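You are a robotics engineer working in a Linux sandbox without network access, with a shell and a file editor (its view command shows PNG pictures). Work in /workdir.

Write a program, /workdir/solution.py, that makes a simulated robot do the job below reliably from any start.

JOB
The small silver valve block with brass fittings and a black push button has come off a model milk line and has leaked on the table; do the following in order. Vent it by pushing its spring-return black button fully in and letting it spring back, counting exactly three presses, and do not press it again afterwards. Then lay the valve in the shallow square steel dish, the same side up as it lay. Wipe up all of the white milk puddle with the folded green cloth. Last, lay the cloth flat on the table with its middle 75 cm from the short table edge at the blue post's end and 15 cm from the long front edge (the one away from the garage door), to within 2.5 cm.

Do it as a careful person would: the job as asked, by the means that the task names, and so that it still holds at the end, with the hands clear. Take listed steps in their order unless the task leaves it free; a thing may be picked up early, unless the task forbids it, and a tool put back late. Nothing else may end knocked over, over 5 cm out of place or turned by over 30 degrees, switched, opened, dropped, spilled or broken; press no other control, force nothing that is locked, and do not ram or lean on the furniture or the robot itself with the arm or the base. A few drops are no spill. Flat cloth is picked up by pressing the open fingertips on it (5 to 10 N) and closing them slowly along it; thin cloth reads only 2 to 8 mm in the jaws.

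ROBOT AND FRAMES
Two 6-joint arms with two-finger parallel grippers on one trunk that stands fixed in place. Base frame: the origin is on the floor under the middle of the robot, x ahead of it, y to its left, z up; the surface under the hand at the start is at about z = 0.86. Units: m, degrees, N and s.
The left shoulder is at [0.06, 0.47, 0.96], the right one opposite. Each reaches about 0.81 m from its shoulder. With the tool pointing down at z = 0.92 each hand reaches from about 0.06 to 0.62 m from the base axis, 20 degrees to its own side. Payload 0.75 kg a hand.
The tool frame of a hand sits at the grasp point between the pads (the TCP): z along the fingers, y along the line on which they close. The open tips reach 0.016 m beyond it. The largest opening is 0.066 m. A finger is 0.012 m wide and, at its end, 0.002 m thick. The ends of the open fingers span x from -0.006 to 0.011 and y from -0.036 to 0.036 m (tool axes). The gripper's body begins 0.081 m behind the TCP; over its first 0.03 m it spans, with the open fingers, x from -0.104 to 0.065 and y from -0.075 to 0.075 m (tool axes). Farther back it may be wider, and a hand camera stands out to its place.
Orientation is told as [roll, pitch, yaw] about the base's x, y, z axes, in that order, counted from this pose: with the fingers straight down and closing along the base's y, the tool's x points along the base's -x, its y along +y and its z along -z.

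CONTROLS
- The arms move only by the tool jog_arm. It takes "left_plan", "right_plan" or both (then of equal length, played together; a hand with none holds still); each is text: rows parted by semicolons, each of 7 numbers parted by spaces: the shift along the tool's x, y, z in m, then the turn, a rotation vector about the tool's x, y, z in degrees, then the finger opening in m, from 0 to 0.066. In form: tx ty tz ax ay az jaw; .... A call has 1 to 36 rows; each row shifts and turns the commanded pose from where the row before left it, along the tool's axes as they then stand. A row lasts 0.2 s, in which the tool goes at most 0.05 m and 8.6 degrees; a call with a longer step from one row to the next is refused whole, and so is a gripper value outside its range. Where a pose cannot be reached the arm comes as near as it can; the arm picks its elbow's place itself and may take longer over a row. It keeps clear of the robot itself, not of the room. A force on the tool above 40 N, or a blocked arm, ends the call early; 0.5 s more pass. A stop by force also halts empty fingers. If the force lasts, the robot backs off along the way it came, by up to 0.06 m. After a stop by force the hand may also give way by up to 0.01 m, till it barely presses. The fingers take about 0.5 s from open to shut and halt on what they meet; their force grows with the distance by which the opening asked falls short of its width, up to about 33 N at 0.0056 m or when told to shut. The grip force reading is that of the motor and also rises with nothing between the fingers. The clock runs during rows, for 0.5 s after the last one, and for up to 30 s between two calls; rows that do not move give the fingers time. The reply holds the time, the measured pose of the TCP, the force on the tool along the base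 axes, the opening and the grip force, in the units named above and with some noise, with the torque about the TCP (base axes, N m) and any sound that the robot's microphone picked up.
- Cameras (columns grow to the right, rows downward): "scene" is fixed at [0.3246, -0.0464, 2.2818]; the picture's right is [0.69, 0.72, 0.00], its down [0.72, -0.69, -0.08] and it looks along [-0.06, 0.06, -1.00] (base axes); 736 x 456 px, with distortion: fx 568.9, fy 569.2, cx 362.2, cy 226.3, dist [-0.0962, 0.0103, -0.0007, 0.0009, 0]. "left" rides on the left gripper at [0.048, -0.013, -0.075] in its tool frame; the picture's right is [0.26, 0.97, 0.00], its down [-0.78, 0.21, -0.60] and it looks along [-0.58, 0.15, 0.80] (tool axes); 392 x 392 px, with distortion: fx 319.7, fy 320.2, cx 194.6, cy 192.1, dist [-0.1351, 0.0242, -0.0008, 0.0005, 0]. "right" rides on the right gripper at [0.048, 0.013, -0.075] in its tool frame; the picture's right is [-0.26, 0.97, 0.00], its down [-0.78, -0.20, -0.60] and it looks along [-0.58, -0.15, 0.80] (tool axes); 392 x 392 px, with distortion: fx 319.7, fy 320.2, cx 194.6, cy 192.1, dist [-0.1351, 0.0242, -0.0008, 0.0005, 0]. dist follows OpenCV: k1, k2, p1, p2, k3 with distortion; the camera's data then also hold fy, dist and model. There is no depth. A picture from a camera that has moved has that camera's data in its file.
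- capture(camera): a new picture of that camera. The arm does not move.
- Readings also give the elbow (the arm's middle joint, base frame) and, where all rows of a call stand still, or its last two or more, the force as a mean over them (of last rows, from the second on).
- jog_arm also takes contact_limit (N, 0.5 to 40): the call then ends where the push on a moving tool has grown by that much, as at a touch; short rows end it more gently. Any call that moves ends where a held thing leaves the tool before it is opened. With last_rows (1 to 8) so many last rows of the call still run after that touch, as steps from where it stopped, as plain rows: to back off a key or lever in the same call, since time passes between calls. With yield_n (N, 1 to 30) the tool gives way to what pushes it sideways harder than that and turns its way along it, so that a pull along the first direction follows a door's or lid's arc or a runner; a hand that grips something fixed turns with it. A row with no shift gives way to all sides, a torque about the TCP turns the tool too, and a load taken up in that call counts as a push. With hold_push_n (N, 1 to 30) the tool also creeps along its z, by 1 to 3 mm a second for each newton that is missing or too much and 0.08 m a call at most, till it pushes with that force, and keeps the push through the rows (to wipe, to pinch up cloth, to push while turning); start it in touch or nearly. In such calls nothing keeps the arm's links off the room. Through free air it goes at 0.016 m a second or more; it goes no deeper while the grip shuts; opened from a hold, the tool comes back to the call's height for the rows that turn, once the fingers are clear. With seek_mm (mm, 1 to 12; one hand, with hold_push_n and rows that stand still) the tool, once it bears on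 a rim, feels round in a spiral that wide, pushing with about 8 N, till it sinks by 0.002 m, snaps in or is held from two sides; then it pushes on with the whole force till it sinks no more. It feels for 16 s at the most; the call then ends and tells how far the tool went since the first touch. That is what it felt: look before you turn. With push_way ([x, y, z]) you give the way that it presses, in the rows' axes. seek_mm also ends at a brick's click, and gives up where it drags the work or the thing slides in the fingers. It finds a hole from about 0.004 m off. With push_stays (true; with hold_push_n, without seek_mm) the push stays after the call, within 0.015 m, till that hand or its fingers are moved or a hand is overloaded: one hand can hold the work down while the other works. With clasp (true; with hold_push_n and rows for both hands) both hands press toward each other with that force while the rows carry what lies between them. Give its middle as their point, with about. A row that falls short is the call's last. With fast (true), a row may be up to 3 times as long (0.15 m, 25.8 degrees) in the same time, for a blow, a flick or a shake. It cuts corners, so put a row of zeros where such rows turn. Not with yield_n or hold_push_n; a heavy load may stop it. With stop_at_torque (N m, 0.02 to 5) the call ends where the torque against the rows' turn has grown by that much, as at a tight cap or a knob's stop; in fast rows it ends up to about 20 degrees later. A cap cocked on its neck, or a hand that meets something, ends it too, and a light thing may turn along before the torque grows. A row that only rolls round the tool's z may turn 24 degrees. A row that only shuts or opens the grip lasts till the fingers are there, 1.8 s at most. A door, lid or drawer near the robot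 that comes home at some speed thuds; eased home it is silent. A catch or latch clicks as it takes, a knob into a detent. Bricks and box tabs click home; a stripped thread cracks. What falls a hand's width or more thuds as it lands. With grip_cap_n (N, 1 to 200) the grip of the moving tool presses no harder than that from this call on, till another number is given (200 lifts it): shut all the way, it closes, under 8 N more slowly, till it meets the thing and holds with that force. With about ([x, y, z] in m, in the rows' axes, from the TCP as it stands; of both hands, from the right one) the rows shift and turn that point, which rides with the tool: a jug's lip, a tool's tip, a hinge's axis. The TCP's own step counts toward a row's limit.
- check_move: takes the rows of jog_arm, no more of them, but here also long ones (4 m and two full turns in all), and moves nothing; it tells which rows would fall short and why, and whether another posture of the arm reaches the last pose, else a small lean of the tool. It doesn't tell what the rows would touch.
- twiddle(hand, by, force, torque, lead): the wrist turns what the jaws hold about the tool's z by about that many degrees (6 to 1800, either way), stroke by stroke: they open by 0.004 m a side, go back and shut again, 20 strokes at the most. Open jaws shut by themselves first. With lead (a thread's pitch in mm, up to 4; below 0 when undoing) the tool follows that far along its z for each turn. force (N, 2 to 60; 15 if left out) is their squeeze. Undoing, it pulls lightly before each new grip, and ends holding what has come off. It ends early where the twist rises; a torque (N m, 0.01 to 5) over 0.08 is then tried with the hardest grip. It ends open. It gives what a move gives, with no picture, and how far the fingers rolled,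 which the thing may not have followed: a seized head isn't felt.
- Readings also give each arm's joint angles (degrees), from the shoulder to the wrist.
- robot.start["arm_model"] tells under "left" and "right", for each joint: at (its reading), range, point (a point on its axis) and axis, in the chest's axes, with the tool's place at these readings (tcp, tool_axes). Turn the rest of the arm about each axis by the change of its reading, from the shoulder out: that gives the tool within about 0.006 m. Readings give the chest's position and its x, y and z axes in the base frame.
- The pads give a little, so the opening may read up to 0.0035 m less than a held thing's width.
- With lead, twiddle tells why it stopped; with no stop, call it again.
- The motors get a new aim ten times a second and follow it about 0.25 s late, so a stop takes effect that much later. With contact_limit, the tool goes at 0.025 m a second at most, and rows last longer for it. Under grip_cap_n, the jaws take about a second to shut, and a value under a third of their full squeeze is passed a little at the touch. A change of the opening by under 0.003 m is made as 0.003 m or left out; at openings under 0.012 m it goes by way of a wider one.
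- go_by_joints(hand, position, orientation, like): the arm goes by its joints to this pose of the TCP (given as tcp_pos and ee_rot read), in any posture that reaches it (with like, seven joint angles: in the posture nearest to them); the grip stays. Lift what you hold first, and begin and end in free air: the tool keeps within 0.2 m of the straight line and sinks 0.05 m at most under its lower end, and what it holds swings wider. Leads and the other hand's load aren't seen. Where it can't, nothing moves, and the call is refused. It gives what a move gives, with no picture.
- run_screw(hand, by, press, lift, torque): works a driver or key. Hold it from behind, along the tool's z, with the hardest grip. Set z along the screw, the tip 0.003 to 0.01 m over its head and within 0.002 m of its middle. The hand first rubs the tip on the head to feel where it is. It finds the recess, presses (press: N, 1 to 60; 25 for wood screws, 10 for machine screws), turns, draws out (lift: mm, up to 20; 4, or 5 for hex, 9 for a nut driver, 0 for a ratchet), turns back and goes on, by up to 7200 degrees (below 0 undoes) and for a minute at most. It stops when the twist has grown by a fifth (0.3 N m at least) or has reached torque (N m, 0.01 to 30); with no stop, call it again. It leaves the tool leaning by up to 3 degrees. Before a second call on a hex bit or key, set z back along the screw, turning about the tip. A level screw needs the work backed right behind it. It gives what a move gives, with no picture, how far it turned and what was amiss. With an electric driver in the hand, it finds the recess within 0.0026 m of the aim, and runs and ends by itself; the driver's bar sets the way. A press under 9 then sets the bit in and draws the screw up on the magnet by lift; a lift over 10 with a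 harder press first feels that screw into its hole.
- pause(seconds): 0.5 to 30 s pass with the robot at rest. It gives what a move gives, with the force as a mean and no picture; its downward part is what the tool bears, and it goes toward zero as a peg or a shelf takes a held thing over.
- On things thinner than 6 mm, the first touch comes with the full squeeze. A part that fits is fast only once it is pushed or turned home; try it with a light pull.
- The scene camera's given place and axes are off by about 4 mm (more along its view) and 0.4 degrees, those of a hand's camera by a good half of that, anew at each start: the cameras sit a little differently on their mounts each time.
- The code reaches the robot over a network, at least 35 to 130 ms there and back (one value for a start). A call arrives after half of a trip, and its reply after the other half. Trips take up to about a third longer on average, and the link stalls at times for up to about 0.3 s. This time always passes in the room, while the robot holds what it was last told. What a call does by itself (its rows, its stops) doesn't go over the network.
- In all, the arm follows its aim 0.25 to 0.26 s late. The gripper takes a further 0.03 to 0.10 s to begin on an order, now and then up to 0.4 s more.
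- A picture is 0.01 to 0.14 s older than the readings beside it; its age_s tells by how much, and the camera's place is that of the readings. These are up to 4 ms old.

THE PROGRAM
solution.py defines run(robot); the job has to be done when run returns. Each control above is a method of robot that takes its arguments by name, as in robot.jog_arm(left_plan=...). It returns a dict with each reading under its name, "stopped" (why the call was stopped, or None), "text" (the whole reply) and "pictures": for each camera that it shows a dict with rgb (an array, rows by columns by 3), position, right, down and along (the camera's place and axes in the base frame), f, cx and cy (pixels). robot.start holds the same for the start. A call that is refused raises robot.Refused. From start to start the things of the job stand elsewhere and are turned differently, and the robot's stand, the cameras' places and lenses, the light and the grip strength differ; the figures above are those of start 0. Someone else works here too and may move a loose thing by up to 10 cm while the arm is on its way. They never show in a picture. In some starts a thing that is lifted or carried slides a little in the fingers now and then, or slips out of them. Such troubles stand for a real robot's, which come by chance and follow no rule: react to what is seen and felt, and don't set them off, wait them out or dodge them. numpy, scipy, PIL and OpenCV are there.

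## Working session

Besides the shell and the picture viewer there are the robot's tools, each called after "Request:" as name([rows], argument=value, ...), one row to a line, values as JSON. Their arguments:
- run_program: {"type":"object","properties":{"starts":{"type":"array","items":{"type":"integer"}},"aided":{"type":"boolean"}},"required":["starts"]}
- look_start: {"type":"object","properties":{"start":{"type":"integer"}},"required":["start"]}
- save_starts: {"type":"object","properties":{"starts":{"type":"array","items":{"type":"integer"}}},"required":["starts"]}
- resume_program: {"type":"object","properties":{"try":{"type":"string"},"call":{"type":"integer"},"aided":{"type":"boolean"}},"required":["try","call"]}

Start 0 reads:
t: 0.0
left_tcp_pos: [0.2893, 0.2046, 1.1277]
left_ee_rot: [0.5, 0.5, 0.0]
left_contact_force: [-0.1, 0.8, 0.1]
left_moment: [0.05, -0.01, 0.0]
left_gripper_width: 0.066
left_gripper_force: 0.0
left_joint angles: [49.1, 0.3, 0.0, 76.7, 0.1, 103.8, 49.1]
left_elbow: [0.0999, 0.4241, 1.26]
right_tcp_pos: [0.288, -0.0308, 1.0374]
right_ee_rot: [-0.7, 0.3, 0.0]
right_contact_force: [-1.2, 0.6, 0.7]
right_moment: [0.02, 0.0, -0.01]
right_gripper_width: 0.066
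right_gripper_force: 0.0
right_joint angles: [62.6, 29.9, 0.0, 51.1, 0.0, 99.8, 62.5]
right_elbow: [0.1528, -0.2912, 1.19]
chest position: [0.0001, 0.0, 0.96]
chest axes: [[1.0, 0.0, 0.0], [0.0, 1.0, 0.0], [0.0, 0.0, 1.0]]
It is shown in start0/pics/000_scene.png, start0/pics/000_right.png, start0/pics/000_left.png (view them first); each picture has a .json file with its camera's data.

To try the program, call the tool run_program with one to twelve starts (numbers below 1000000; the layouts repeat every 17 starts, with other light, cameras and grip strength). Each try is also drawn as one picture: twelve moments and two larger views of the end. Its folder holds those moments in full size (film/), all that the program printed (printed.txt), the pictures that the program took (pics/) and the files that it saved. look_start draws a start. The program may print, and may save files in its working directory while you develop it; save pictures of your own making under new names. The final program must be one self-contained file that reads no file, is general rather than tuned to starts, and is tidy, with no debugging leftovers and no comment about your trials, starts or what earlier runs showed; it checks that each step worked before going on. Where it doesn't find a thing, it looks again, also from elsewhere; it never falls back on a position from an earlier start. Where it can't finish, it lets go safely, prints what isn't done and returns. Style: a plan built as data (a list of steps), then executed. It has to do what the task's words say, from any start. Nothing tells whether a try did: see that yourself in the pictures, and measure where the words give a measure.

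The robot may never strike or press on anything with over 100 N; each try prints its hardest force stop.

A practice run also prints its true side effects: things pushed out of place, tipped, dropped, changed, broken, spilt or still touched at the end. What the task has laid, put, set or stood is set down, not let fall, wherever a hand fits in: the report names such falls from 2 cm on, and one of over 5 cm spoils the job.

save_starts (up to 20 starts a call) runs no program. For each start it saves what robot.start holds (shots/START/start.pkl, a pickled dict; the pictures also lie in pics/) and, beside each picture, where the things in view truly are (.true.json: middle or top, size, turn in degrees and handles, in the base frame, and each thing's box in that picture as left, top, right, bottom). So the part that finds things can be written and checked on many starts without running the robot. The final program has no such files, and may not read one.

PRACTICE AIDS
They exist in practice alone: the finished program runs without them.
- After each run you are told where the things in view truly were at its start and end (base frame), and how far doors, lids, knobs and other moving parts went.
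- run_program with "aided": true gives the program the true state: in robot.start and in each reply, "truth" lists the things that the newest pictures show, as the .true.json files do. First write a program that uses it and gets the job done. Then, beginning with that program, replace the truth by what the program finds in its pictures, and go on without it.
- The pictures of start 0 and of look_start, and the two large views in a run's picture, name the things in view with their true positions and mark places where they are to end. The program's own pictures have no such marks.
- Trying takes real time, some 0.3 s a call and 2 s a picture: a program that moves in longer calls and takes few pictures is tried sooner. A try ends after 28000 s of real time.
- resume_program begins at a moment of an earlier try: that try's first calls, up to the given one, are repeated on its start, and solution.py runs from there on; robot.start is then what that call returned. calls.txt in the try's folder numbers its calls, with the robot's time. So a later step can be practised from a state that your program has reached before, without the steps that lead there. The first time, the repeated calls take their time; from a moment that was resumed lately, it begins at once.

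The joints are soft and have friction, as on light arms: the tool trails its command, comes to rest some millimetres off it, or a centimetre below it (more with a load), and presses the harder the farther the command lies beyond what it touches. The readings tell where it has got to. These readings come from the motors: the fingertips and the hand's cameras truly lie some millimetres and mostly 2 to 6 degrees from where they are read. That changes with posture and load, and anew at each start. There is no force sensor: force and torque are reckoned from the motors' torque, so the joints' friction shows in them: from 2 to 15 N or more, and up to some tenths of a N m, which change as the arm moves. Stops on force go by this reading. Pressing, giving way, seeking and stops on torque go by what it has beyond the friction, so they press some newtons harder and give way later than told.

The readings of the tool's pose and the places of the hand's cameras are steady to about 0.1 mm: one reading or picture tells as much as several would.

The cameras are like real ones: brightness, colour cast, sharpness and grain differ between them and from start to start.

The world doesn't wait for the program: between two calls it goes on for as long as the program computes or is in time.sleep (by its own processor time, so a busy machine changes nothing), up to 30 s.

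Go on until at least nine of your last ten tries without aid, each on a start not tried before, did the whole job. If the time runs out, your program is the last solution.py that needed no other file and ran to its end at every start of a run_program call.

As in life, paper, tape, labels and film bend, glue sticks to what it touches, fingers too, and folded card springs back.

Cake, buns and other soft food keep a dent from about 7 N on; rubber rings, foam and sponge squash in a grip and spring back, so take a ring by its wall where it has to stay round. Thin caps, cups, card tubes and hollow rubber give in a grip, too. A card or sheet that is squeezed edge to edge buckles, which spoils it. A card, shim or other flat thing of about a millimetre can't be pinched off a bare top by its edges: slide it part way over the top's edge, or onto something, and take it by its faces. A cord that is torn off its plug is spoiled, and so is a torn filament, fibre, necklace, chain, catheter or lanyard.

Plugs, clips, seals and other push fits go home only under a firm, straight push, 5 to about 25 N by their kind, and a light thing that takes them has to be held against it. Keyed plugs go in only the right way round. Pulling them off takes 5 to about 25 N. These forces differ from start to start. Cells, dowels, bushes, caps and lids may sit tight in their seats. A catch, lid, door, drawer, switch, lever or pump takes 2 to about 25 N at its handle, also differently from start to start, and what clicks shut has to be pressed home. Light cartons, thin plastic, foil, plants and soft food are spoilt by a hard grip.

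```bash
cd /workdir; ls -laR . | head -50; cat start0/pics/*.json; nproc; python3 -c "import cv2, scipy, numpy; print(cv2.__version__, scipy.__version__, numpy.__version__)"
```

```text
.:
total 16
drwxr-xr-x  4 agent agent 4096 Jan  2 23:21 .
drwxr-xr-x 22 root  root  4096 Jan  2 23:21 ..
drwxr-xr-x  2 agent agent 4096 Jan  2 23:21 pics
drwxr-xr-x  3 agent agent 4096 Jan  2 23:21 start0

./pics:
total 8
drwxr-xr-x 2 agent agent 4096 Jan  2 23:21 .
drwxr-xr-x 4 agent agent 4096 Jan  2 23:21 ..

./start0:
total 12
drwxr-xr-x 3 agent agent 4096 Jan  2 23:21 .
drwxr-xr-x 4 agent agent 4096 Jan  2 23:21 ..
drwxr-xr-x 2 agent agent 4096 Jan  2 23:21 pics

./start0/pics:
total 996
drwxr-xr-x 2 agent agent   4096 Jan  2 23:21 .
drwxr-xr-x 3 agent agent   4096 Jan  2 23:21 ..
-rw-r--r-- 1 agent agent    275 Jan  1  1970 000_left.json
-rw-r--r-- 1 agent agent 206509 Jan  1  1970 000_left.png
-rw-r--r-- 1 agent agent    280 Jan  1  1970 000_right.json
-rw-r--r-- 1 agent agent 181990 Jan  1  1970 000_right.png
-rw-r--r-- 1 agent agent    277 Jan  1  1970 000_scene.json
-rw-r--r-- 1 agent agent 605529 Jan  1  1970 000_scene.png
{"position": [0.242, 0.1906, 1.2039], "right": [-0.2562, 0.9665, 0.009], "down": [0.7803, 0.2013, 0.5921], "along": [0.5705, 0.1588, -0.8059], "f": 319.7, "cx": 194.6, "cy": 192.1, "fy": 320.2, "dist": [-0.1351, 0.0242, -0.0008, 0.0005, 0], "model": "radial", "age_s": 0.014}{"position": [0.2399, -0.0166, 1.1125], "right": [0.2557, 0.9666, -0.0144], "down": [0.7788, -0.1972, 0.5955], "along": [0.5727, -0.1635, -0.8033], "f": 319.7, "cx": 194.6, "cy": 192.1, "fy": 320.2, "dist": [-0.1351, 0.0242, -0.0008, 0.0005, 0], "model": "radial", "age_s": 0.021}{"position": [0.3246, -0.0464, 2.2818], "right": [0.6891, 0.7246, 0.0], "down": [0.7223, -0.6869, -0.0805], "along":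 [-0.0584, 0.0555, -0.9968], "f": 568.9, "cx": 362.2, "cy": 226.3, "fy": 569.2, "dist": [-0.0962, 0.0103, -0.0007, 0.0009, 0], "model": "radial", "age_s": 0.028}2
4.12.0 1.16.1 2.3.5
```

View /workdir/start0/pics/000_scene.png

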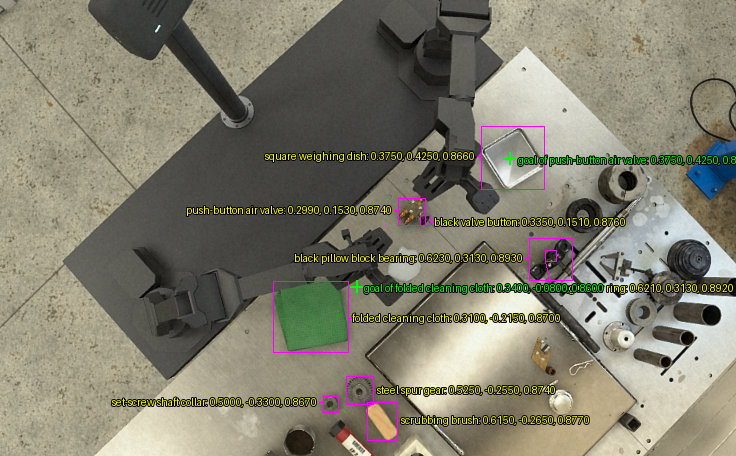

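View /workdir/start0/pics/000_right.png

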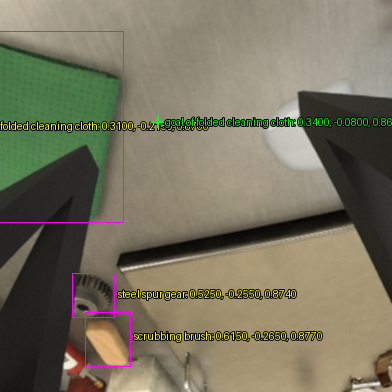

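View /workdir/start0/pics/000_left.png

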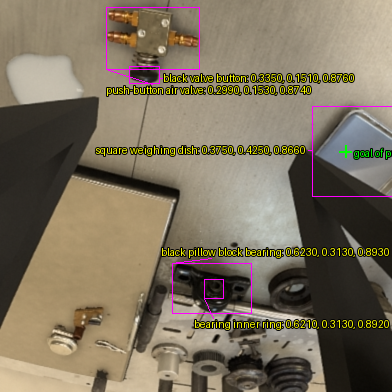

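Request:
save_starts(starts=[0,1,2,3,4,5,6,7,8,9,10,11,12,13,14,15,16])

```text
shots/0: start.pkl, pics/000_scene.true.json, pics/000_right.true.json, pics/000_left.true.json
shots/1: start.pkl, pics/000_scene.true.json, pics/000_right.true.json, pics/000_left.true.json
shots/2: start.pkl, pics/000_scene.true.json, pics/000_right.true.json, pics/000_left.true.json
shots/3: start.pkl, pics/000_scene.true.json, pics/000_right.true.json, pics/000_left.true.json
shots/4: start.pkl, pics/000_scene.true.json, pics/000_right.true.json, pics/000_left.true.json
shots/5: start.pkl, pics/000_scene.true.json, pics/000_right.true.json, pics/000_left.true.json
shots/6: start.pkl, pics/000_scene.true.json, pics/000_right.true.json, pics/000_left.true.json
shots/7: start.pkl, pics/000_scene.true.json, pics/000_right.true.json, pics/000_left.true.json
shots/8: start.pkl, pics/000_scene.true.json, pics/000_right.true.json, pics/000_left.true.json
shots/9: start.pkl, pics/000_scene.true.json, pics/000_right.true.json, pics/000_left.true.json
shots/10: start.pkl, pics/000_scene.true.json, pics/000_right.true.json, pics/000_left.true.json
shots/11: start.pkl, pics/000_scene.true.json, pics/000_right.true.json, pics/000_left.true.json
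shots/12: start.pkl, pics/000_scene.true.json, pics/000_right.true.json, pics/000_left.true.json
shots/13: start.pkl, pics/000_scene.true.json, pics/000_right.true.json, pics/000_left.true.json
shots/14: start.pkl, pics/000_scene.true.json, pics/000_right.true.json, pics/000_left.true.json
shots/15: start.pkl, pics/000_scene.true.json, pics/000_right.true.json, pics/000_left.true.json
shots/16: start.pkl, pics/000_scene.true.json, pics/000_right.true.json, pics/000_left.true.json
```

Request:
look_start(start=1)

```text
t: 0.0
left_tcp_pos: [0.3606, 0.2125, 1.064]
left_ee_rot: [0.4, 0.6, 0.0]
left_contact_force: [-0.4, -0.6, -0.3]
left_moment: [0.0, 0.02, -0.01]
left_gripper_width: 0.0659
left_gripper_force: 0.0
left_joint angles: [40.6, 7.6, 0.0, 79.6, 0.1, 93.5, 40.5]
left_elbow: [0.1351, 0.4061, 1.2492]
right_tcp_pos: [0.2674, -0.1118, 1.0686]
right_ee_rot: [-0.5, 0.4, 0.0]
right_contact_force: [-0.1, 0.2, 0.5]
right_moment: [-0.03, 0.01, 0.01]
right_gripper_width: 0.0659
right_gripper_force: 0.0
right_joint angles: [59.9, 11.3, 0.0, 73.7, 0.1, 95.6, 59.8]
right_elbow: [0.119, -0.3681, 1.242]
chest position: [-0.0001, -0.0001, 0.9598]
chest axes: [[1.0, 0.0, 0.0], [0.0, 1.0, 0.0], [0.0, 0.0, 1.0]]
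pictures: runs/002_start1/pics/000_scene.png, runs/002_start1/pics/000_right.png, runs/002_start1/pics/000_left.png
```

```bash
cd /workdir; ls shots/0 shots/0/pics; cat shots/0/pics/000_scene.true.json; echo; cat shots/0/pics/000_left.true.json; python3 -c "
import pickle
d=pickle.load(open('shots/0/start.pkl','rb'))
for k,v in d.items():
    if k!='pictures': print(k, v)
for k,v in d['pictures'].items():
    print(k, {a:(b if a!='rgb' else (b.shape,b.dtype)) for a,b in v.items()})
"
```

```text
shots/0:
pics
start.pkl

shots/0/pics:
000_left.json
000_left.png
000_left.true.json
000_right.json
000_right.png
000_right.true.json
000_scene.json
000_scene.png
000_scene.true.json
{"time_s": 0.0, "things": [{"name": "black valve button", "centre": [0.335, 0.151, 0.876], "handles": [[0.341, 0.152, 0.876]], "moves": "slides", "axis": [-0.99, -0.1, 0.0], "now": -0.0, "shut_open": [0.0, 0.004], "box": [420, 215, 430, 225]}, {"name": "push-button air valve", "centre": [0.299, 0.153, 0.874], "size": [0.089, 0.053, 0.028], "yaw": 96.0, "tilt": 0, "foot_top_z": [0.86, 0.888], "box": [398, 198, 425, 225]}, {"name": "weigh dish", "top": [0.375, 0.425, 0.864], "size": [0.108, 0.108], "yaw": -12.0}, {"name": "folded cleaning cloth", "centre": [0.31, -0.215, 0.87], "size": [0.161, 0.168, 0.02], "yaw": -33.0, "tilt": 0, "foot_top_z": [0.86, 0.88], "box": [273, 281, 348, 352]}, {"name": "table front strip", "top": [0.325, -0.12, 0.86], "size": [1.5, 0.25], "yaw": -90.0}, {"name": "square weighing dish", "centre": [0.375, 0.425, 0.866], "size": [0.12, 0.12, 0.012], "yaw": -12.0, "tilt": 0, "foot_top_z": [0.86, 0.872], "box": [481, 126, 544, 189]}, {"name": "steel spur gear", "centre": [0.525, -0.255, 0.874], "size": [0.064, 0.064, 0.028], "yaw": -90.0, "tilt": 0, "foot_top_z": [0.86, 0.888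], "box": [346, 376, 373, 404]}, {"name": "set-screw shaft collar", "centre": [0.5, -0.33, 0.867], "size": [0.037, 0.037, 0.014], "yaw": -90.0, "tilt": 0, "foot_top_z": [0.86, 0.874], "box": [323, 396, 338, 412]}, {"name": "bearing inner ring", "centre": [0.621, 0.313, 0.892], "moves": "turns", "axis": [1.0, 0.0, 0.0], "pivot": [0.623, 0.313, 0.892], "now": 0.0, "shut_open": [0.0, 360.0], "box": [545, 250, 556, 261]}, {"name": "scrubbing brush", "centre": [0.615, -0.265, 0.877], "size": [0.095, 0.036, 0.034], "yaw": -8.0, "tilt": 0, "foot_top_z": [0.86, 0.894], "box": [367, 402, 397, 440]}, {"name": "black pillow block bearing", "centre": [0.623, 0.313, 0.893], "size": [0.125, 0.032, 0.066], "yaw": -90.0, "tilt": 0, "foot_top_z": [0.86, 0.926], "box": [529, 238, 572, 280]}]}
{"time_s": 0.0, "things": [{"name": "black valve button", "centre": [0.335, 0.151, 0.876], "handles": [[0.341, 0.152, 0.876]], "moves": "slides", "axis": [-0.99, -0.1, 0.0], "now": -0.0, "shut_open": [0.0, 0.004], "box": [129, 66, 159, 83]}, {"name": "push-button air valve", "centre": [0.299, 0.153, 0.874], "size": [0.089, 0.053, 0.028], "yaw": 96.0, "tilt": 0, "foot_top_z": [0.86, 0.888], "box": [106, 7, 199, 69]}, {"name": "weigh dish", "top": [0.375, 0.425, 0.864], "size": [0.108, 0.108], "yaw": -12.0}, {"name": "folded cleaning cloth", "centre": [0.31, -0.215, 0.87], "size": [0.161, 0.168, 0.02], "yaw": -33.0, "tilt": 0, "foot_top_z": [0.86, 0.88]}, {"name": "table front strip", "top": [0.325, -0.12, 0.86], "size": [1.5, 0.25], "yaw": -90.0}, {"name": "square weighing dish", "centre": [0.375, 0.425, 0.866], "size": [0.12, 0.12, 0.012], "yaw": -12.0, "tilt": 0, "foot_top_z": [0.86, 0.872], "box": [312, 106, 407, 196]}, {"name": "steel spur gear", "centre": [0.525, -0.255, 0.874], "size": [0.064, 0.064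, 0.028], "yaw": -90.0, "tilt": 0, "foot_top_z": [0.86, 0.888]}, {"name": "set-screw shaft collar", "centre": [0.5, -0.33, 0.867], "size": [0.037, 0.037, 0.014], "yaw": -90.0, "tilt": 0, "foot_top_z": [0.86, 0.874]}, {"name": "bearing inner ring", "centre": [0.621, 0.313, 0.892], "moves": "turns", "axis": [1.0, 0.0, 0.0], "pivot": [0.623, 0.313, 0.892], "now": 0.0, "shut_open": [0.0, 360.0], "box": [204, 279, 223, 298]}, {"name": "scrubbing brush", "centre": [0.615, -0.265, 0.877], "size": [0.095, 0.036, 0.034], "yaw": -8.0, "tilt": 0, "foot_top_z": [0.86, 0.894]}, {"name": "black pillow block bearing", "centre": [0.623, 0.313, 0.893], "size": [0.125, 0.032, 0.066], "yaw": -90.0, "tilt": 0, "foot_top_z": [0.86, 0.926], "box": [172, 263, 251, 313]}]}stopped None
text t: 0.0
left_tcp_pos: [0.2893, 0.2046, 1.1277]
left_ee_rot: [0.5, 0.5, 0.0]
left_contact_force: [-0.1, 0.8, 0.1]
left_moment: [0.05, -0.01, 0.0]
left_gripper_width: 0.066
left_gripper_force: 0.0
left_joint angles: [49.1, 0.3, 0.0, 76.7, 0.1, 103.8, 49.1]
left_elbow: [0.0999, 0.4241, 1.26]
right_tcp_pos: [0.288, -0.0308, 1.0374]
right_ee_rot: [-0.7, 0.3, 0.0]
right_contact_force: [-1.2, 0.6, 0.7]
right_moment: [0.02, 0.0, -0.01]
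right_gripper_width: 0.066
right_gripper_force: 0.0
right_joint angles: [62.6, 29.9, 0.0, 51.1, 0.0, 99.8, 62.5]
right_elbow: [0.1528, -0.2912, 1.19]
chest position: [0.0001, 0.0, 0.96]
chest axes: [[1.0, 0.0, 0.0], [0.0, 1.0, 0.0], [0.0, 0.0, 1.0]]
t 0.0
left_tcp_pos [0.2893, 0.2046, 1.1277]
left_ee_rot [0.5, 0.5, 0.0]
left_contact_force [-0.1, 0.8, 0.1]
left_moment [0.05, -0.01, 0.0]
left_gripper_width 0.066
left_gripper_force 0.0
left_joint angles [49.1, 0.3, 0.0, 76.7, 0.1, 103.8, 49.1]
left_elbow [0.0999, 0.4241, 1.26]
right_tcp_pos [0.288, -0.0308, 1.0374]
right_ee_rot [-0.7, 0.3, 0.0]
right_contact_force [-1.2, 0.6, 0.7]
right_moment [0.02, 0.0, -0.01]
right_gripper_width 0.066
right_gripper_force 0.0
right_joint angles [62.6, 29.9, 0.0, 51.1, 0.0, 99.8, 62.5]
right_elbow [0.1528, -0.2912, 1.19]
chest position [0.0001, 0.0, 0.96]
chest axes [[1.0, 0.0, 0.0], [0.0, 1.0, 0.0], [0.0, 0.0, 1.0]]
arm_model {'left': {'at': [49.11, 0.28, 0.0, 76.66, 0.08, 103.75, 49.11], 'range': [[-175.0, 175.0], [-104.0, 70.0], [0.0, 0.0], [2.0, 178.0], [-175.0, 175.0], [-105.0, 126.0], [-175.0, 175.0]], 'point': [[0.06, 0.47, -0.048], [0.06, 0.47, 0.0], [0.06, 0.47, 0.0], [0.0999, 0.4239, 0.2997], [0.2275, 0.2766, 0.3449], [0.2912, 0.2029, 0.3675], [0.2903, 0.2038, 0.2627]], 'axis': [[0.0, 0.0, -1.0], [0.756, 0.6545, 0.0], [0.0, 0.0, 0.0], [0.756, 0.6545, 0.0], [-0.6376, 0.7365, -0.2259], [0.7562, 0.6543, -0.0014], [0.009, -0.0083, 0.9999]], 'slides': [False, False, False, False, False, False, False], 'tcp': [0.2895, 0.2046, 0.1677], 'tool_axes': [[-1.0, -0.0004, 0.0082], [-0.0003, 1.0, 0.0083], [-0.0082, 0.0083, -0.9999]]}, 'right': {'at': [62.6, 29.94, 0.0, 51.1, -0.02, 99.78, 62.52], 'range': [[-175.0, 175.0], [-104.0, 70.0], [0.0, 0.0], [2.0, 178.0], [-175.0, 175.0], [-105.0, 126.0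], [-175.0, 175.0]], 'point': [[0.06, -0.47, -0.0481], [0.06, -0.47, 0.0], [0.06, -0.47, 0.0], [0.1527, -0.2913, 0.2302], [0.2436, -0.1159, 0.2614], [0.2891, -0.0282, 0.277], [0.2884, -0.0295, 0.1723]], 'axis': [[0.0, 0.0, 1.0], [-0.8878, 0.4603, 0.0], [0.0, 0.0, 0.0], [-0.8878, 0.4603, 0.0], [0.4546, 0.8769, 0.1558], [-0.8878, 0.4603, -0.0004], [-0.0062, -0.0128, -0.9999]], 'slides': [False, False, False, False, False, False, False], 'tcp': [0.2879, -0.0307, 0.0773], 'tool_axes': [[-1.0, -0.0005, 0.0054], [-0.0006, 0.9999, -0.0128], [-0.0054, -0.0128, -0.9999]]}}
scene {'position': array([ 0.3246, -0.0464,  2.2818]), 'right': array([0.6891, 0.7246, 0.    ]), 'down': array([ 0.7223, -0.6869, -0.0805]), 'along': array([-0.0584,  0.0555, -0.9968]), 'f': 568.9, 'cx': 362.2, 'cy': 226.3, 'fy': 569.2, 'dist': array([-0.0962,  0.0103, -0.0007,  0.0009,  0.    ]), 'model': 'radial', 'age_s': 0.028, 'rgb': ((456, 736, 3), dtype('uint8'))}
right {'position': array([ 0.2399, -0.0166,  1.1125]), 'right': array([ 0.2557,  0.9666, -0.0144]), 'down': array([ 0.7788, -0.1972,  0.5955]), 'along': array([ 0.5727, -0.1635, -0.8033]), 'f': 319.7, 'cx': 194.6, 'cy': 192.1, 'fy': 320.2, 'dist': array([-0.1351,  0.0242, -0.0008,  0.0005,  0.    ]), 'model': 'radial', 'age_s': 0.021, 'rgb': ((392, 392, 3), dtype('uint8'))}
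left {'position': array([0.242 , 0.1906, 1.2039]), 'right': array([-0.2562,  0.9665,  0.009 ]), 'down': array([0.7803, 0.2013, 0.5921]), 'along': array([ 0.5705,  0.1588, -0.8059]), 'f': 319.7, 'cx': 194.6, 'cy': 192.1, 'fy': 320.2, 'dist': array([-0.1351,  0.0242, -0.0008,  0.0005,  0.    ]), 'model': 'radial', 'age_s': 0.014, 'rgb': ((392, 392, 3), dtype('uint8'))}
```

View /workdir/runs/002_start1/pics/000_scene.png

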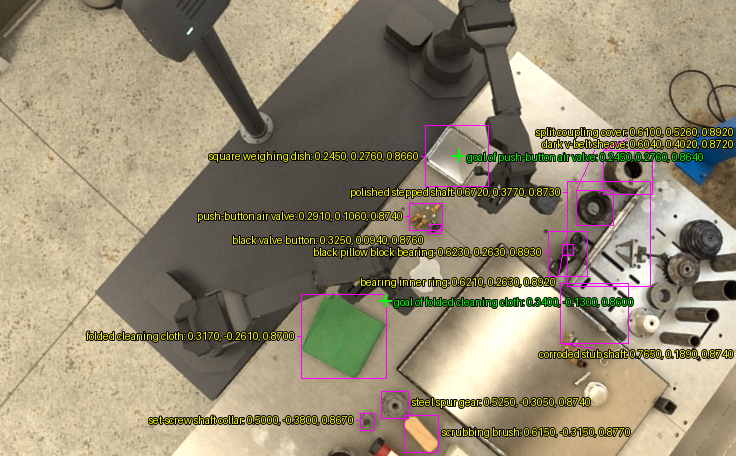

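```bash
cd /workdir; cat > tab.py <<'E'
import json,pickle,sys,numpy as np
for s in map(int,sys.argv[1:]):
    T={}
    for c in ['scene','left','right']:
        for t in json.load(open(f'shots/{s}/pics/000_{c}.true.json'))['things']: T[t['name']]=t
    d=pickle.load(open(f'shots/{s}/start.pkl','rb'))
    g=lambda n,k: T.get(n,{}).get(k)
    print(s,'valve',g('push-button air valve','centre'),g('push-button air valve','yaw'),'btn',g('black valve button','handles'),g('black valve button','axis'),'dish',g('square weighing dish','centre'),g('square weighing dish','yaw'),'cloth',g('folded cleaning cloth','centre'),g('folded cleaning cloth','size'),g('folded cleaning cloth','yaw'),'strip',g('table front strip','top'),g('table front strip','yaw'))
    print('    cam',d['pictures']['scene']['position'],d['pictures']['scene']['right'],d['pictures']['scene']['f'],d['pictures']['left']['f'],d['left_tcp_pos'],d['right_tcp_pos'], [n for n in T][5:] if s in(0,) else '')
E
python3 tab.py $(seq 0 16)
python3 -c "
import cv2,numpy as np
ims=[cv2.imread(f'shots/{s}/pics/000_scene.png') for s in range(17)]
for k in range(3):
    a=ims[k*6:k*6+6]
    while len(a)<6:a.append(0*ims[0])
    cv2.imwrite(f'pics/m{k}.png',np.vstack([np.hstack(a[i:i+2]) for i in (0,2,4)]))
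"
```

```text
0 valve [0.299, 0.153, 0.874] 96.0 btn [[0.341, 0.152, 0.876]] [-0.99, -0.1, 0.0] dish [0.375, 0.425, 0.866] -12.0 cloth [0.31, -0.215, 0.87] [0.161, 0.168, 0.02] -33.0 strip [0.325, -0.12, 0.86] -90.0
    cam [ 0.3246 -0.0464  2.2818] [0.6891 0.7246 0.    ] 568.9 319.7 [0.2893, 0.2046, 1.1277] [0.288, -0.0308, 1.0374] ['square weighing dish', 'steel spur gear', 'set-screw shaft collar', 'bearing inner ring', 'scrubbing brush', 'black pillow block bearing']
1 valve [0.291, 0.106, 0.874] 79.0 btn [[0.331, 0.093, 0.876]] [-0.98, 0.19, 0.0] dish [0.245, 0.276, 0.866] 5.0 cloth [0.317, -0.261, 0.87] [0.161, 0.168, 0.02] -78.0 strip [0.325, -0.17, 0.86] -90.0
    cam [ 0.2933 -0.1641  2.2393] [0.761  0.6488 0.    ] 548.2 319.7 [0.3606, 0.2125, 1.064] [0.2674, -0.1118, 1.0686] 
2 valve [0.386, 0.138, 0.874] -114.0 btn [[0.35, 0.159, 0.876]] [0.91, -0.41, 0.0] dish [0.349, 0.378, 0.866] 97.0 cloth [0.272, -0.272, 0.87] [0.161, 0.168, 0.02] -49.0 strip [0.325, -0.17, 0.86] -90.0
    cam [0.4032 0.0315 2.2762] [0.0472 0.9989 0.    ] 568.9 319.7 [0.3164, 0.1602, 1.0383] [0.3364, -0.1108, 1.0376] 
3 valve [0.249, 0.073, 0.874] -15.0 btn [[0.234, 0.034, 0.876]] [0.26, 0.97, 0.0] dish [0.4, 0.301, 0.866] -176.0 cloth [0.342, -0.203, 0.87] [0.161, 0.168, 0.02] -125.0 strip [0.325, -0.17, 0.86] -90.0
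    cam [ 0.4146 -0.0095  1.8892] [0.3517 0.9361 0.    ] 493.6 319.7 [0.335, 0.1138, 1.0379] [0.3149, -0.1621, 1.1114] 
4 valve [0.305, 0.1, 0.874] -20.0 btn [[0.286, 0.063, 0.876]] [0.34, 0.94, 0.0] dish [0.321, 0.321, 0.866] 174.0 cloth [0.321, -0.264, 0.87] [0.161, 0.168, 0.02] 110.0 strip [0.325, -0.22, 0.86] -90.0
    cam [ 0.4003 -0.1565  2.249 ] [0.6582 0.7529 0.    ] 564.4 319.7 [0.2695, 0.1073, 1.0965] [0.3175, -0.1583, 1.0754] 
5 valve [0.404, 0.121, 0.874] 54.0 btn [[0.435, 0.093, 0.876]] [-0.81, 0.59, 0.0] dish [0.277, 0.357, 0.866] -87.0 cloth [0.289, -0.296, 0.87] [0.161, 0.168, 0.02] 76.0 strip [0.325, -0.17, 0.86] -90.0
    cam [0.6033 0.0698 1.8498] [-0.1195  0.9928  0.    ] 568.9 319.7 [0.33, 0.1291, 1.0386] [0.2737, -0.0944, 1.0993] 
6 valve [0.434, 0.065, 0.874] 178.0 btn [[0.44, 0.107, 0.876]] [-0.03, -1.0, 0.0] dish [0.347, 0.23, 0.866] -72.0 cloth [0.349, -0.326, 0.87] [0.161, 0.168, 0.02] -77.0 strip [0.375, -0.22, 0.86] -90.0
    cam [ 0.3987 -0.0685  1.8861] [0.1891 0.982  0.    ] 568.9 319.7 [0.2766, 0.0883, 1.0832] [0.331, -0.1254, 1.0378] 
7 valve [0.259, 0.026, 0.874] 20.0 btn [[0.269, -0.015, 0.876]] [-0.34, 0.94, 0.0] dish [0.366, 0.203, 0.866] -46.0 cloth [0.348, -0.308, 0.87] [0.161, 0.168, 0.02] -167.0 strip [0.325, -0.22, 0.86] -90.0
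    cam [ 0.4766 -0.1632  2.2251] [0.4893 0.8721 0.    ] 568.9 319.7 [0.3427, 0.0905, 1.0377] [0.3338, -0.2516, 1.0915] 
8 valve [0.401, 0.141, 0.874] 164.0 btn [[0.417, 0.18, 0.876]] [-0.27, -0.96, 0.0] dish [0.401, 0.341, 0.866] 60.0 cloth [0.378, -0.241, 0.87] [0.161, 0.168, 0.02] 18.0 strip [0.375, -0.22, 0.86] -90.0
    cam [ 0.2985 -0.4484  2.1676] [ 1.     -0.0035  0.    ] 551.9 319.7 [0.3493, 0.2314, 1.0856] [0.3415, -0.0925, 1.0369] 
9 valve [0.271, 0.004, 0.874] 85.0 btn [[0.312, -0.004, 0.876]] [-1.0, 0.09, 0.0] dish [0.412, 0.341, 0.866] 73.0 cloth [0.322, -0.22, 0.87] [0.161, 0.168, 0.02] 50.0 strip [0.325, -0.17, 0.86] -90.0
    cam [-0.1221  0.2965  2.1783] [-0.5365 -0.8439  0.    ] 568.9 319.7 [0.3264, 0.1372, 1.038] [0.3211, -0.1477, 1.038] 
10 valve [0.289, 0.164, 0.874] 77.0 btn [[0.329, 0.15, 0.876]] [-0.97, 0.22, 0.0] dish [0.392, 0.393, 0.866] -48.0 cloth [0.401, -0.241, 0.87] [0.161, 0.168, 0.02] 90.0 strip [0.375, -0.12, 0.86] -90.0
    cam [0.6341 0.0948 1.8703] [-0.0726  0.9974  0.    ] 568.9 319.7 [0.3037, 0.1831, 1.0863] [0.3421, -0.0898, 1.0371] 
11 valve [0.386, 0.184, 0.874] 20.0 btn [[0.396, 0.143, 0.876]] [-0.35, 0.94, 0.0] dish [0.381, 0.324, 0.866] 143.0 cloth [0.337, -0.139, 0.87] [0.161, 0.168, 0.02] -63.0 strip [0.375, -0.12, 0.86] -90.0
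    cam [ 0.5279 -0.043   1.8199] [0.3682 0.9298 0.    ] 540.8 319.7 [0.306, 0.1789, 1.1214] [0.3416, -0.0933, 1.0379] 
12 valve [0.225, 0.136, 0.874] 88.0 btn [[0.267, 0.129, 0.876]] [-1.0, 0.04, 0.0] dish [0.315, 0.311, 0.866] 26.0 cloth [0.326, -0.266, 0.87] [0.161, 0.168, 0.02] 171.0 strip [0.325, -0.12, 0.86] -90.0
    cam [-9.3000e-02  4.0000e-04  1.8808e+00] [-0.077 -0.997  0.   ] 568.9 319.7 [0.3624, 0.2101, 1.0392] [0.3463, -0.0753, 1.0369] 
13 valve [0.291, 0.015, 0.874] 66.0 btn [[0.327, -0.006, 0.876]] [-0.91, 0.41, 0.0] dish [0.407, 0.222, 0.866] -128.0 cloth [0.321, -0.206, 0.87] [0.161, 0.168, 0.02] -61.0 strip [0.375, -0.17, 0.86] -90.0
    cam [0.6006 0.0076 2.1534] [-0.0921  0.9957  0.    ] 568.9 319.7 [0.3266, 0.137, 1.0385] [0.3289, -0.1311, 1.0379] 
14 valve [0.234, 0.074, 0.874] 60.0 btn [[0.267, 0.049, 0.876]] [-0.87, 0.5, 0.0] dish [0.25, 0.221, 0.866] 0.0 cloth [0.325, -0.217, 0.87] [0.161, 0.168, 0.02] 162.0 strip [0.325, -0.17, 0.86] -90.0
    cam [-0.1002  0.0731  1.8103] [-0.2605 -0.9655  0.    ] 568.9 319.7 [0.3387, 0.1042, 1.0379] [0.2748, -0.0938, 1.1004] 
15 valve [0.424, 0.058, 0.874] -92.0 btn [[0.382, 0.064, 0.876]] [1.0, -0.03, 0.0] dish [0.272, 0.247, 0.866] 4.0 cloth [0.317, -0.254, 0.87] [0.161, 0.168, 0.02] 80.0 strip [0.325, -0.22, 0.86] -90.0
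    cam [ 0.1844 -0.0599  1.8676] [0.5482 0.8363 0.    ] 492.5 319.7 [0.324, 0.1446, 1.0383] [0.3669, -0.2015, 1.0383] 
16 valve [0.402, 0.072, 0.874] 64.0 btn [[0.437, 0.049, 0.876]] [-0.9, 0.44, 0.0] dish [0.323, 0.228, 0.866] 29.0 cloth [0.402, -0.273, 0.87] [0.161, 0.168, 0.02] 177.0 strip [0.375, -0.22, 0.86] -90.0
    cam [ 0.6115 -0.0912  1.82  ] [0.2162 0.9764 0.    ] 513.8 319.7 [0.3434, 0.0865, 1.0366] [0.2673, -0.1122, 1.0776] 
```

View /workdir/pics/m0.png

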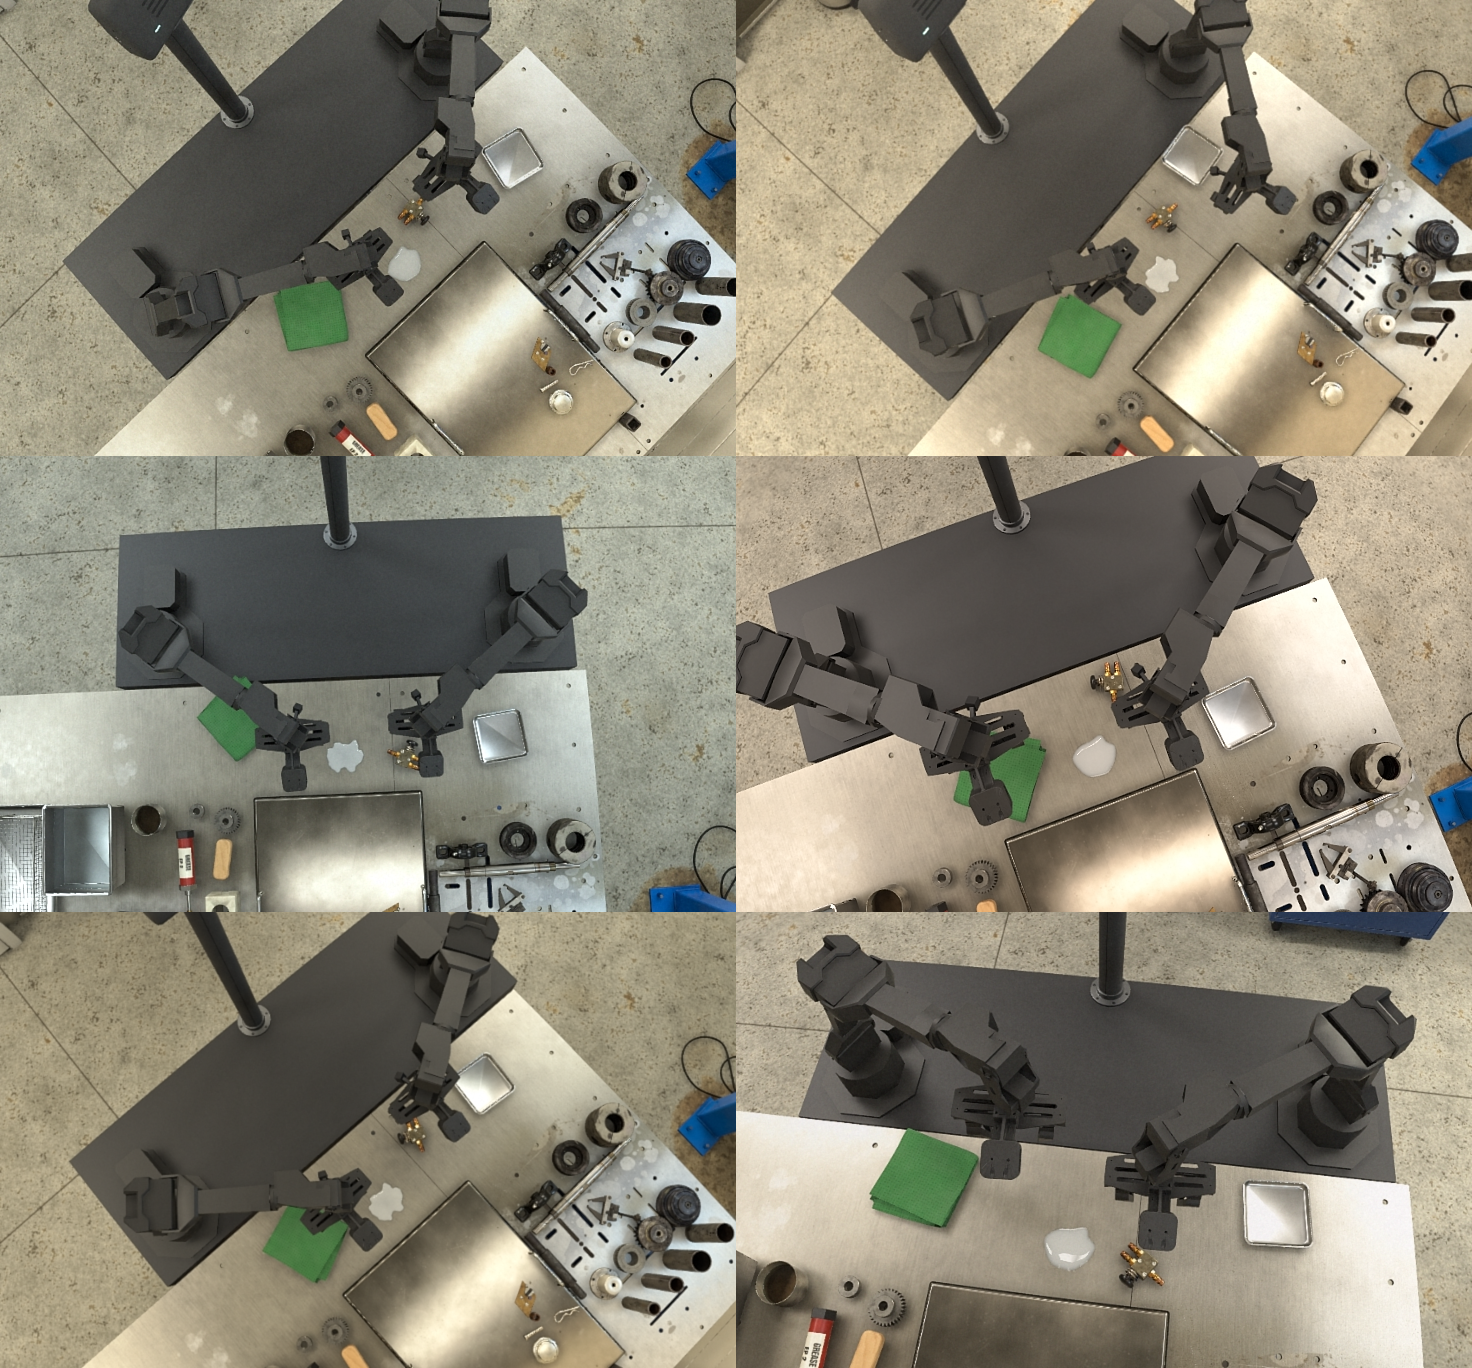

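View /workdir/pics/m1.png

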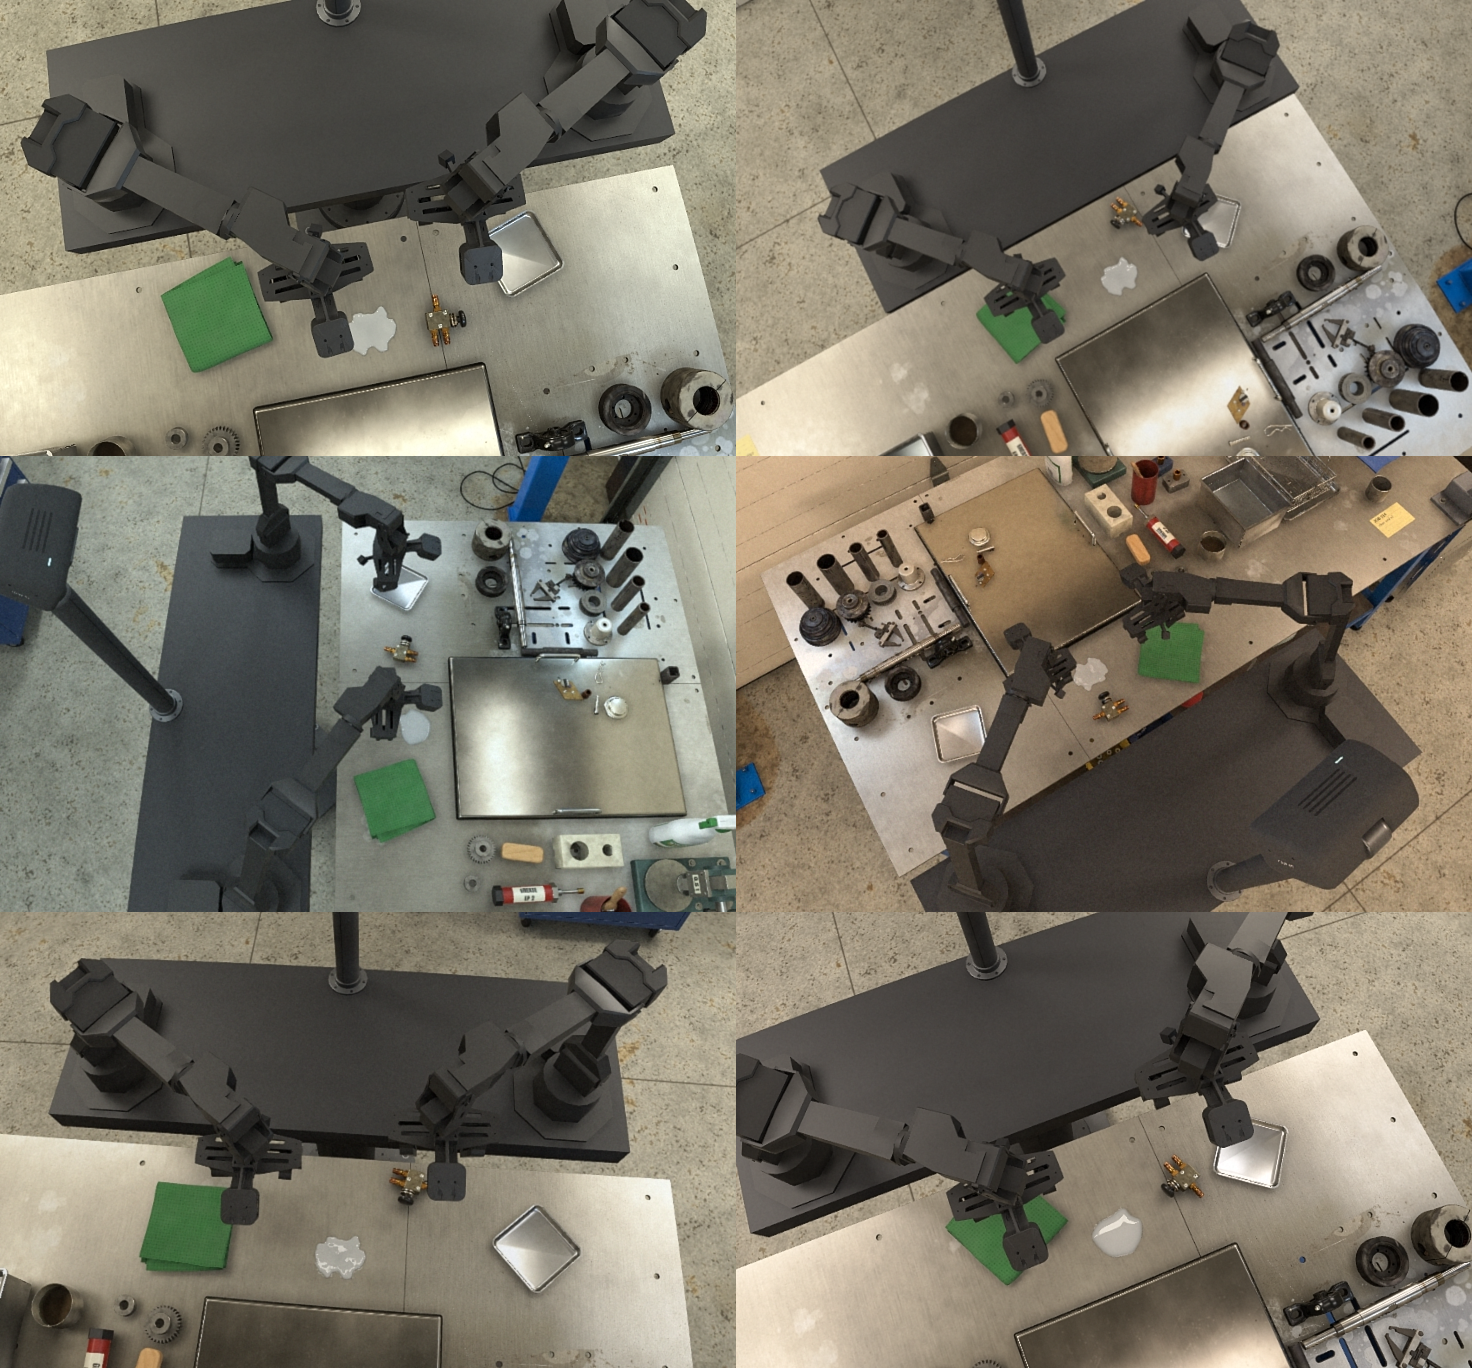

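View /workdir/pics/m2.png

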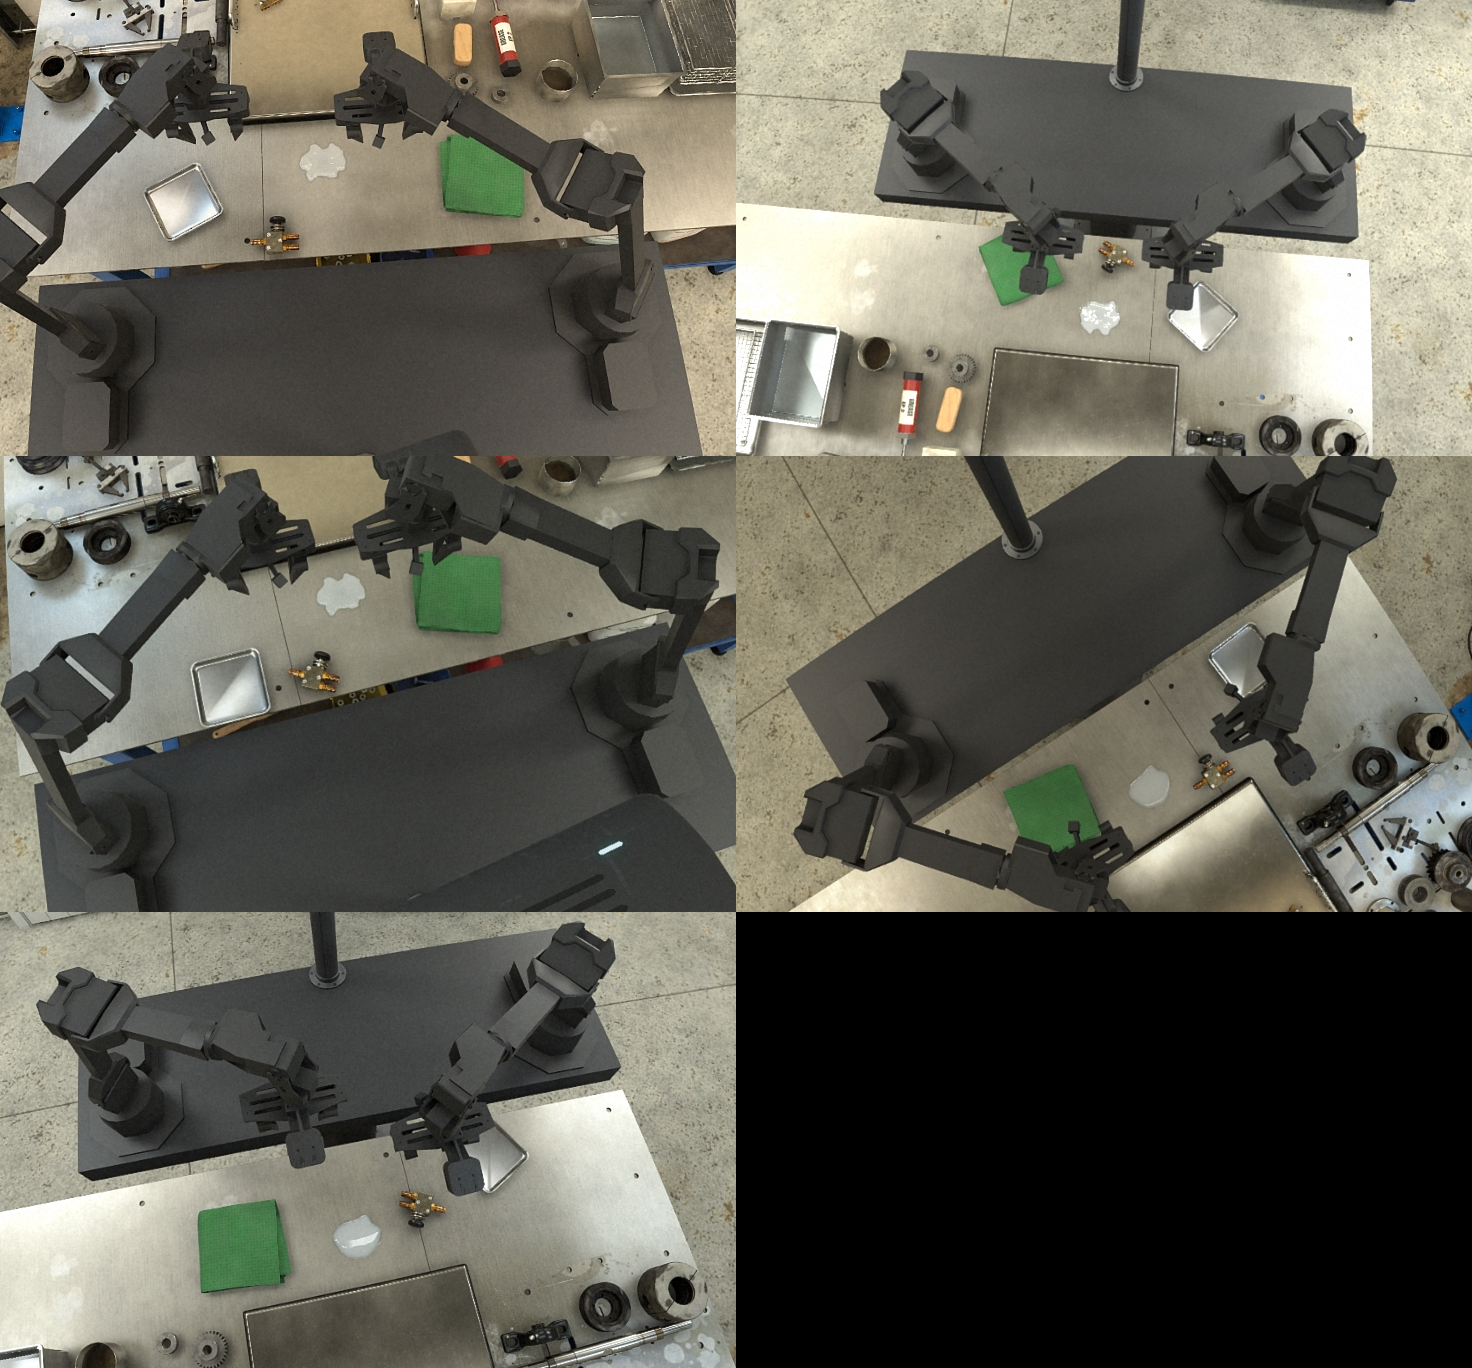

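```bash
cd /workdir; python3 -c "
import cv2,numpy as np
ims=[cv2.imread(f'shots/{s}/pics/000_left.png') for s in [0,2,4,5,6,10,11,16]]
cv2.imwrite(f'pics/m0.png',np.vstack([np.hstack(ims[i:i+4]) for i in (0,4)]))
"
```

```text
(no output)
```

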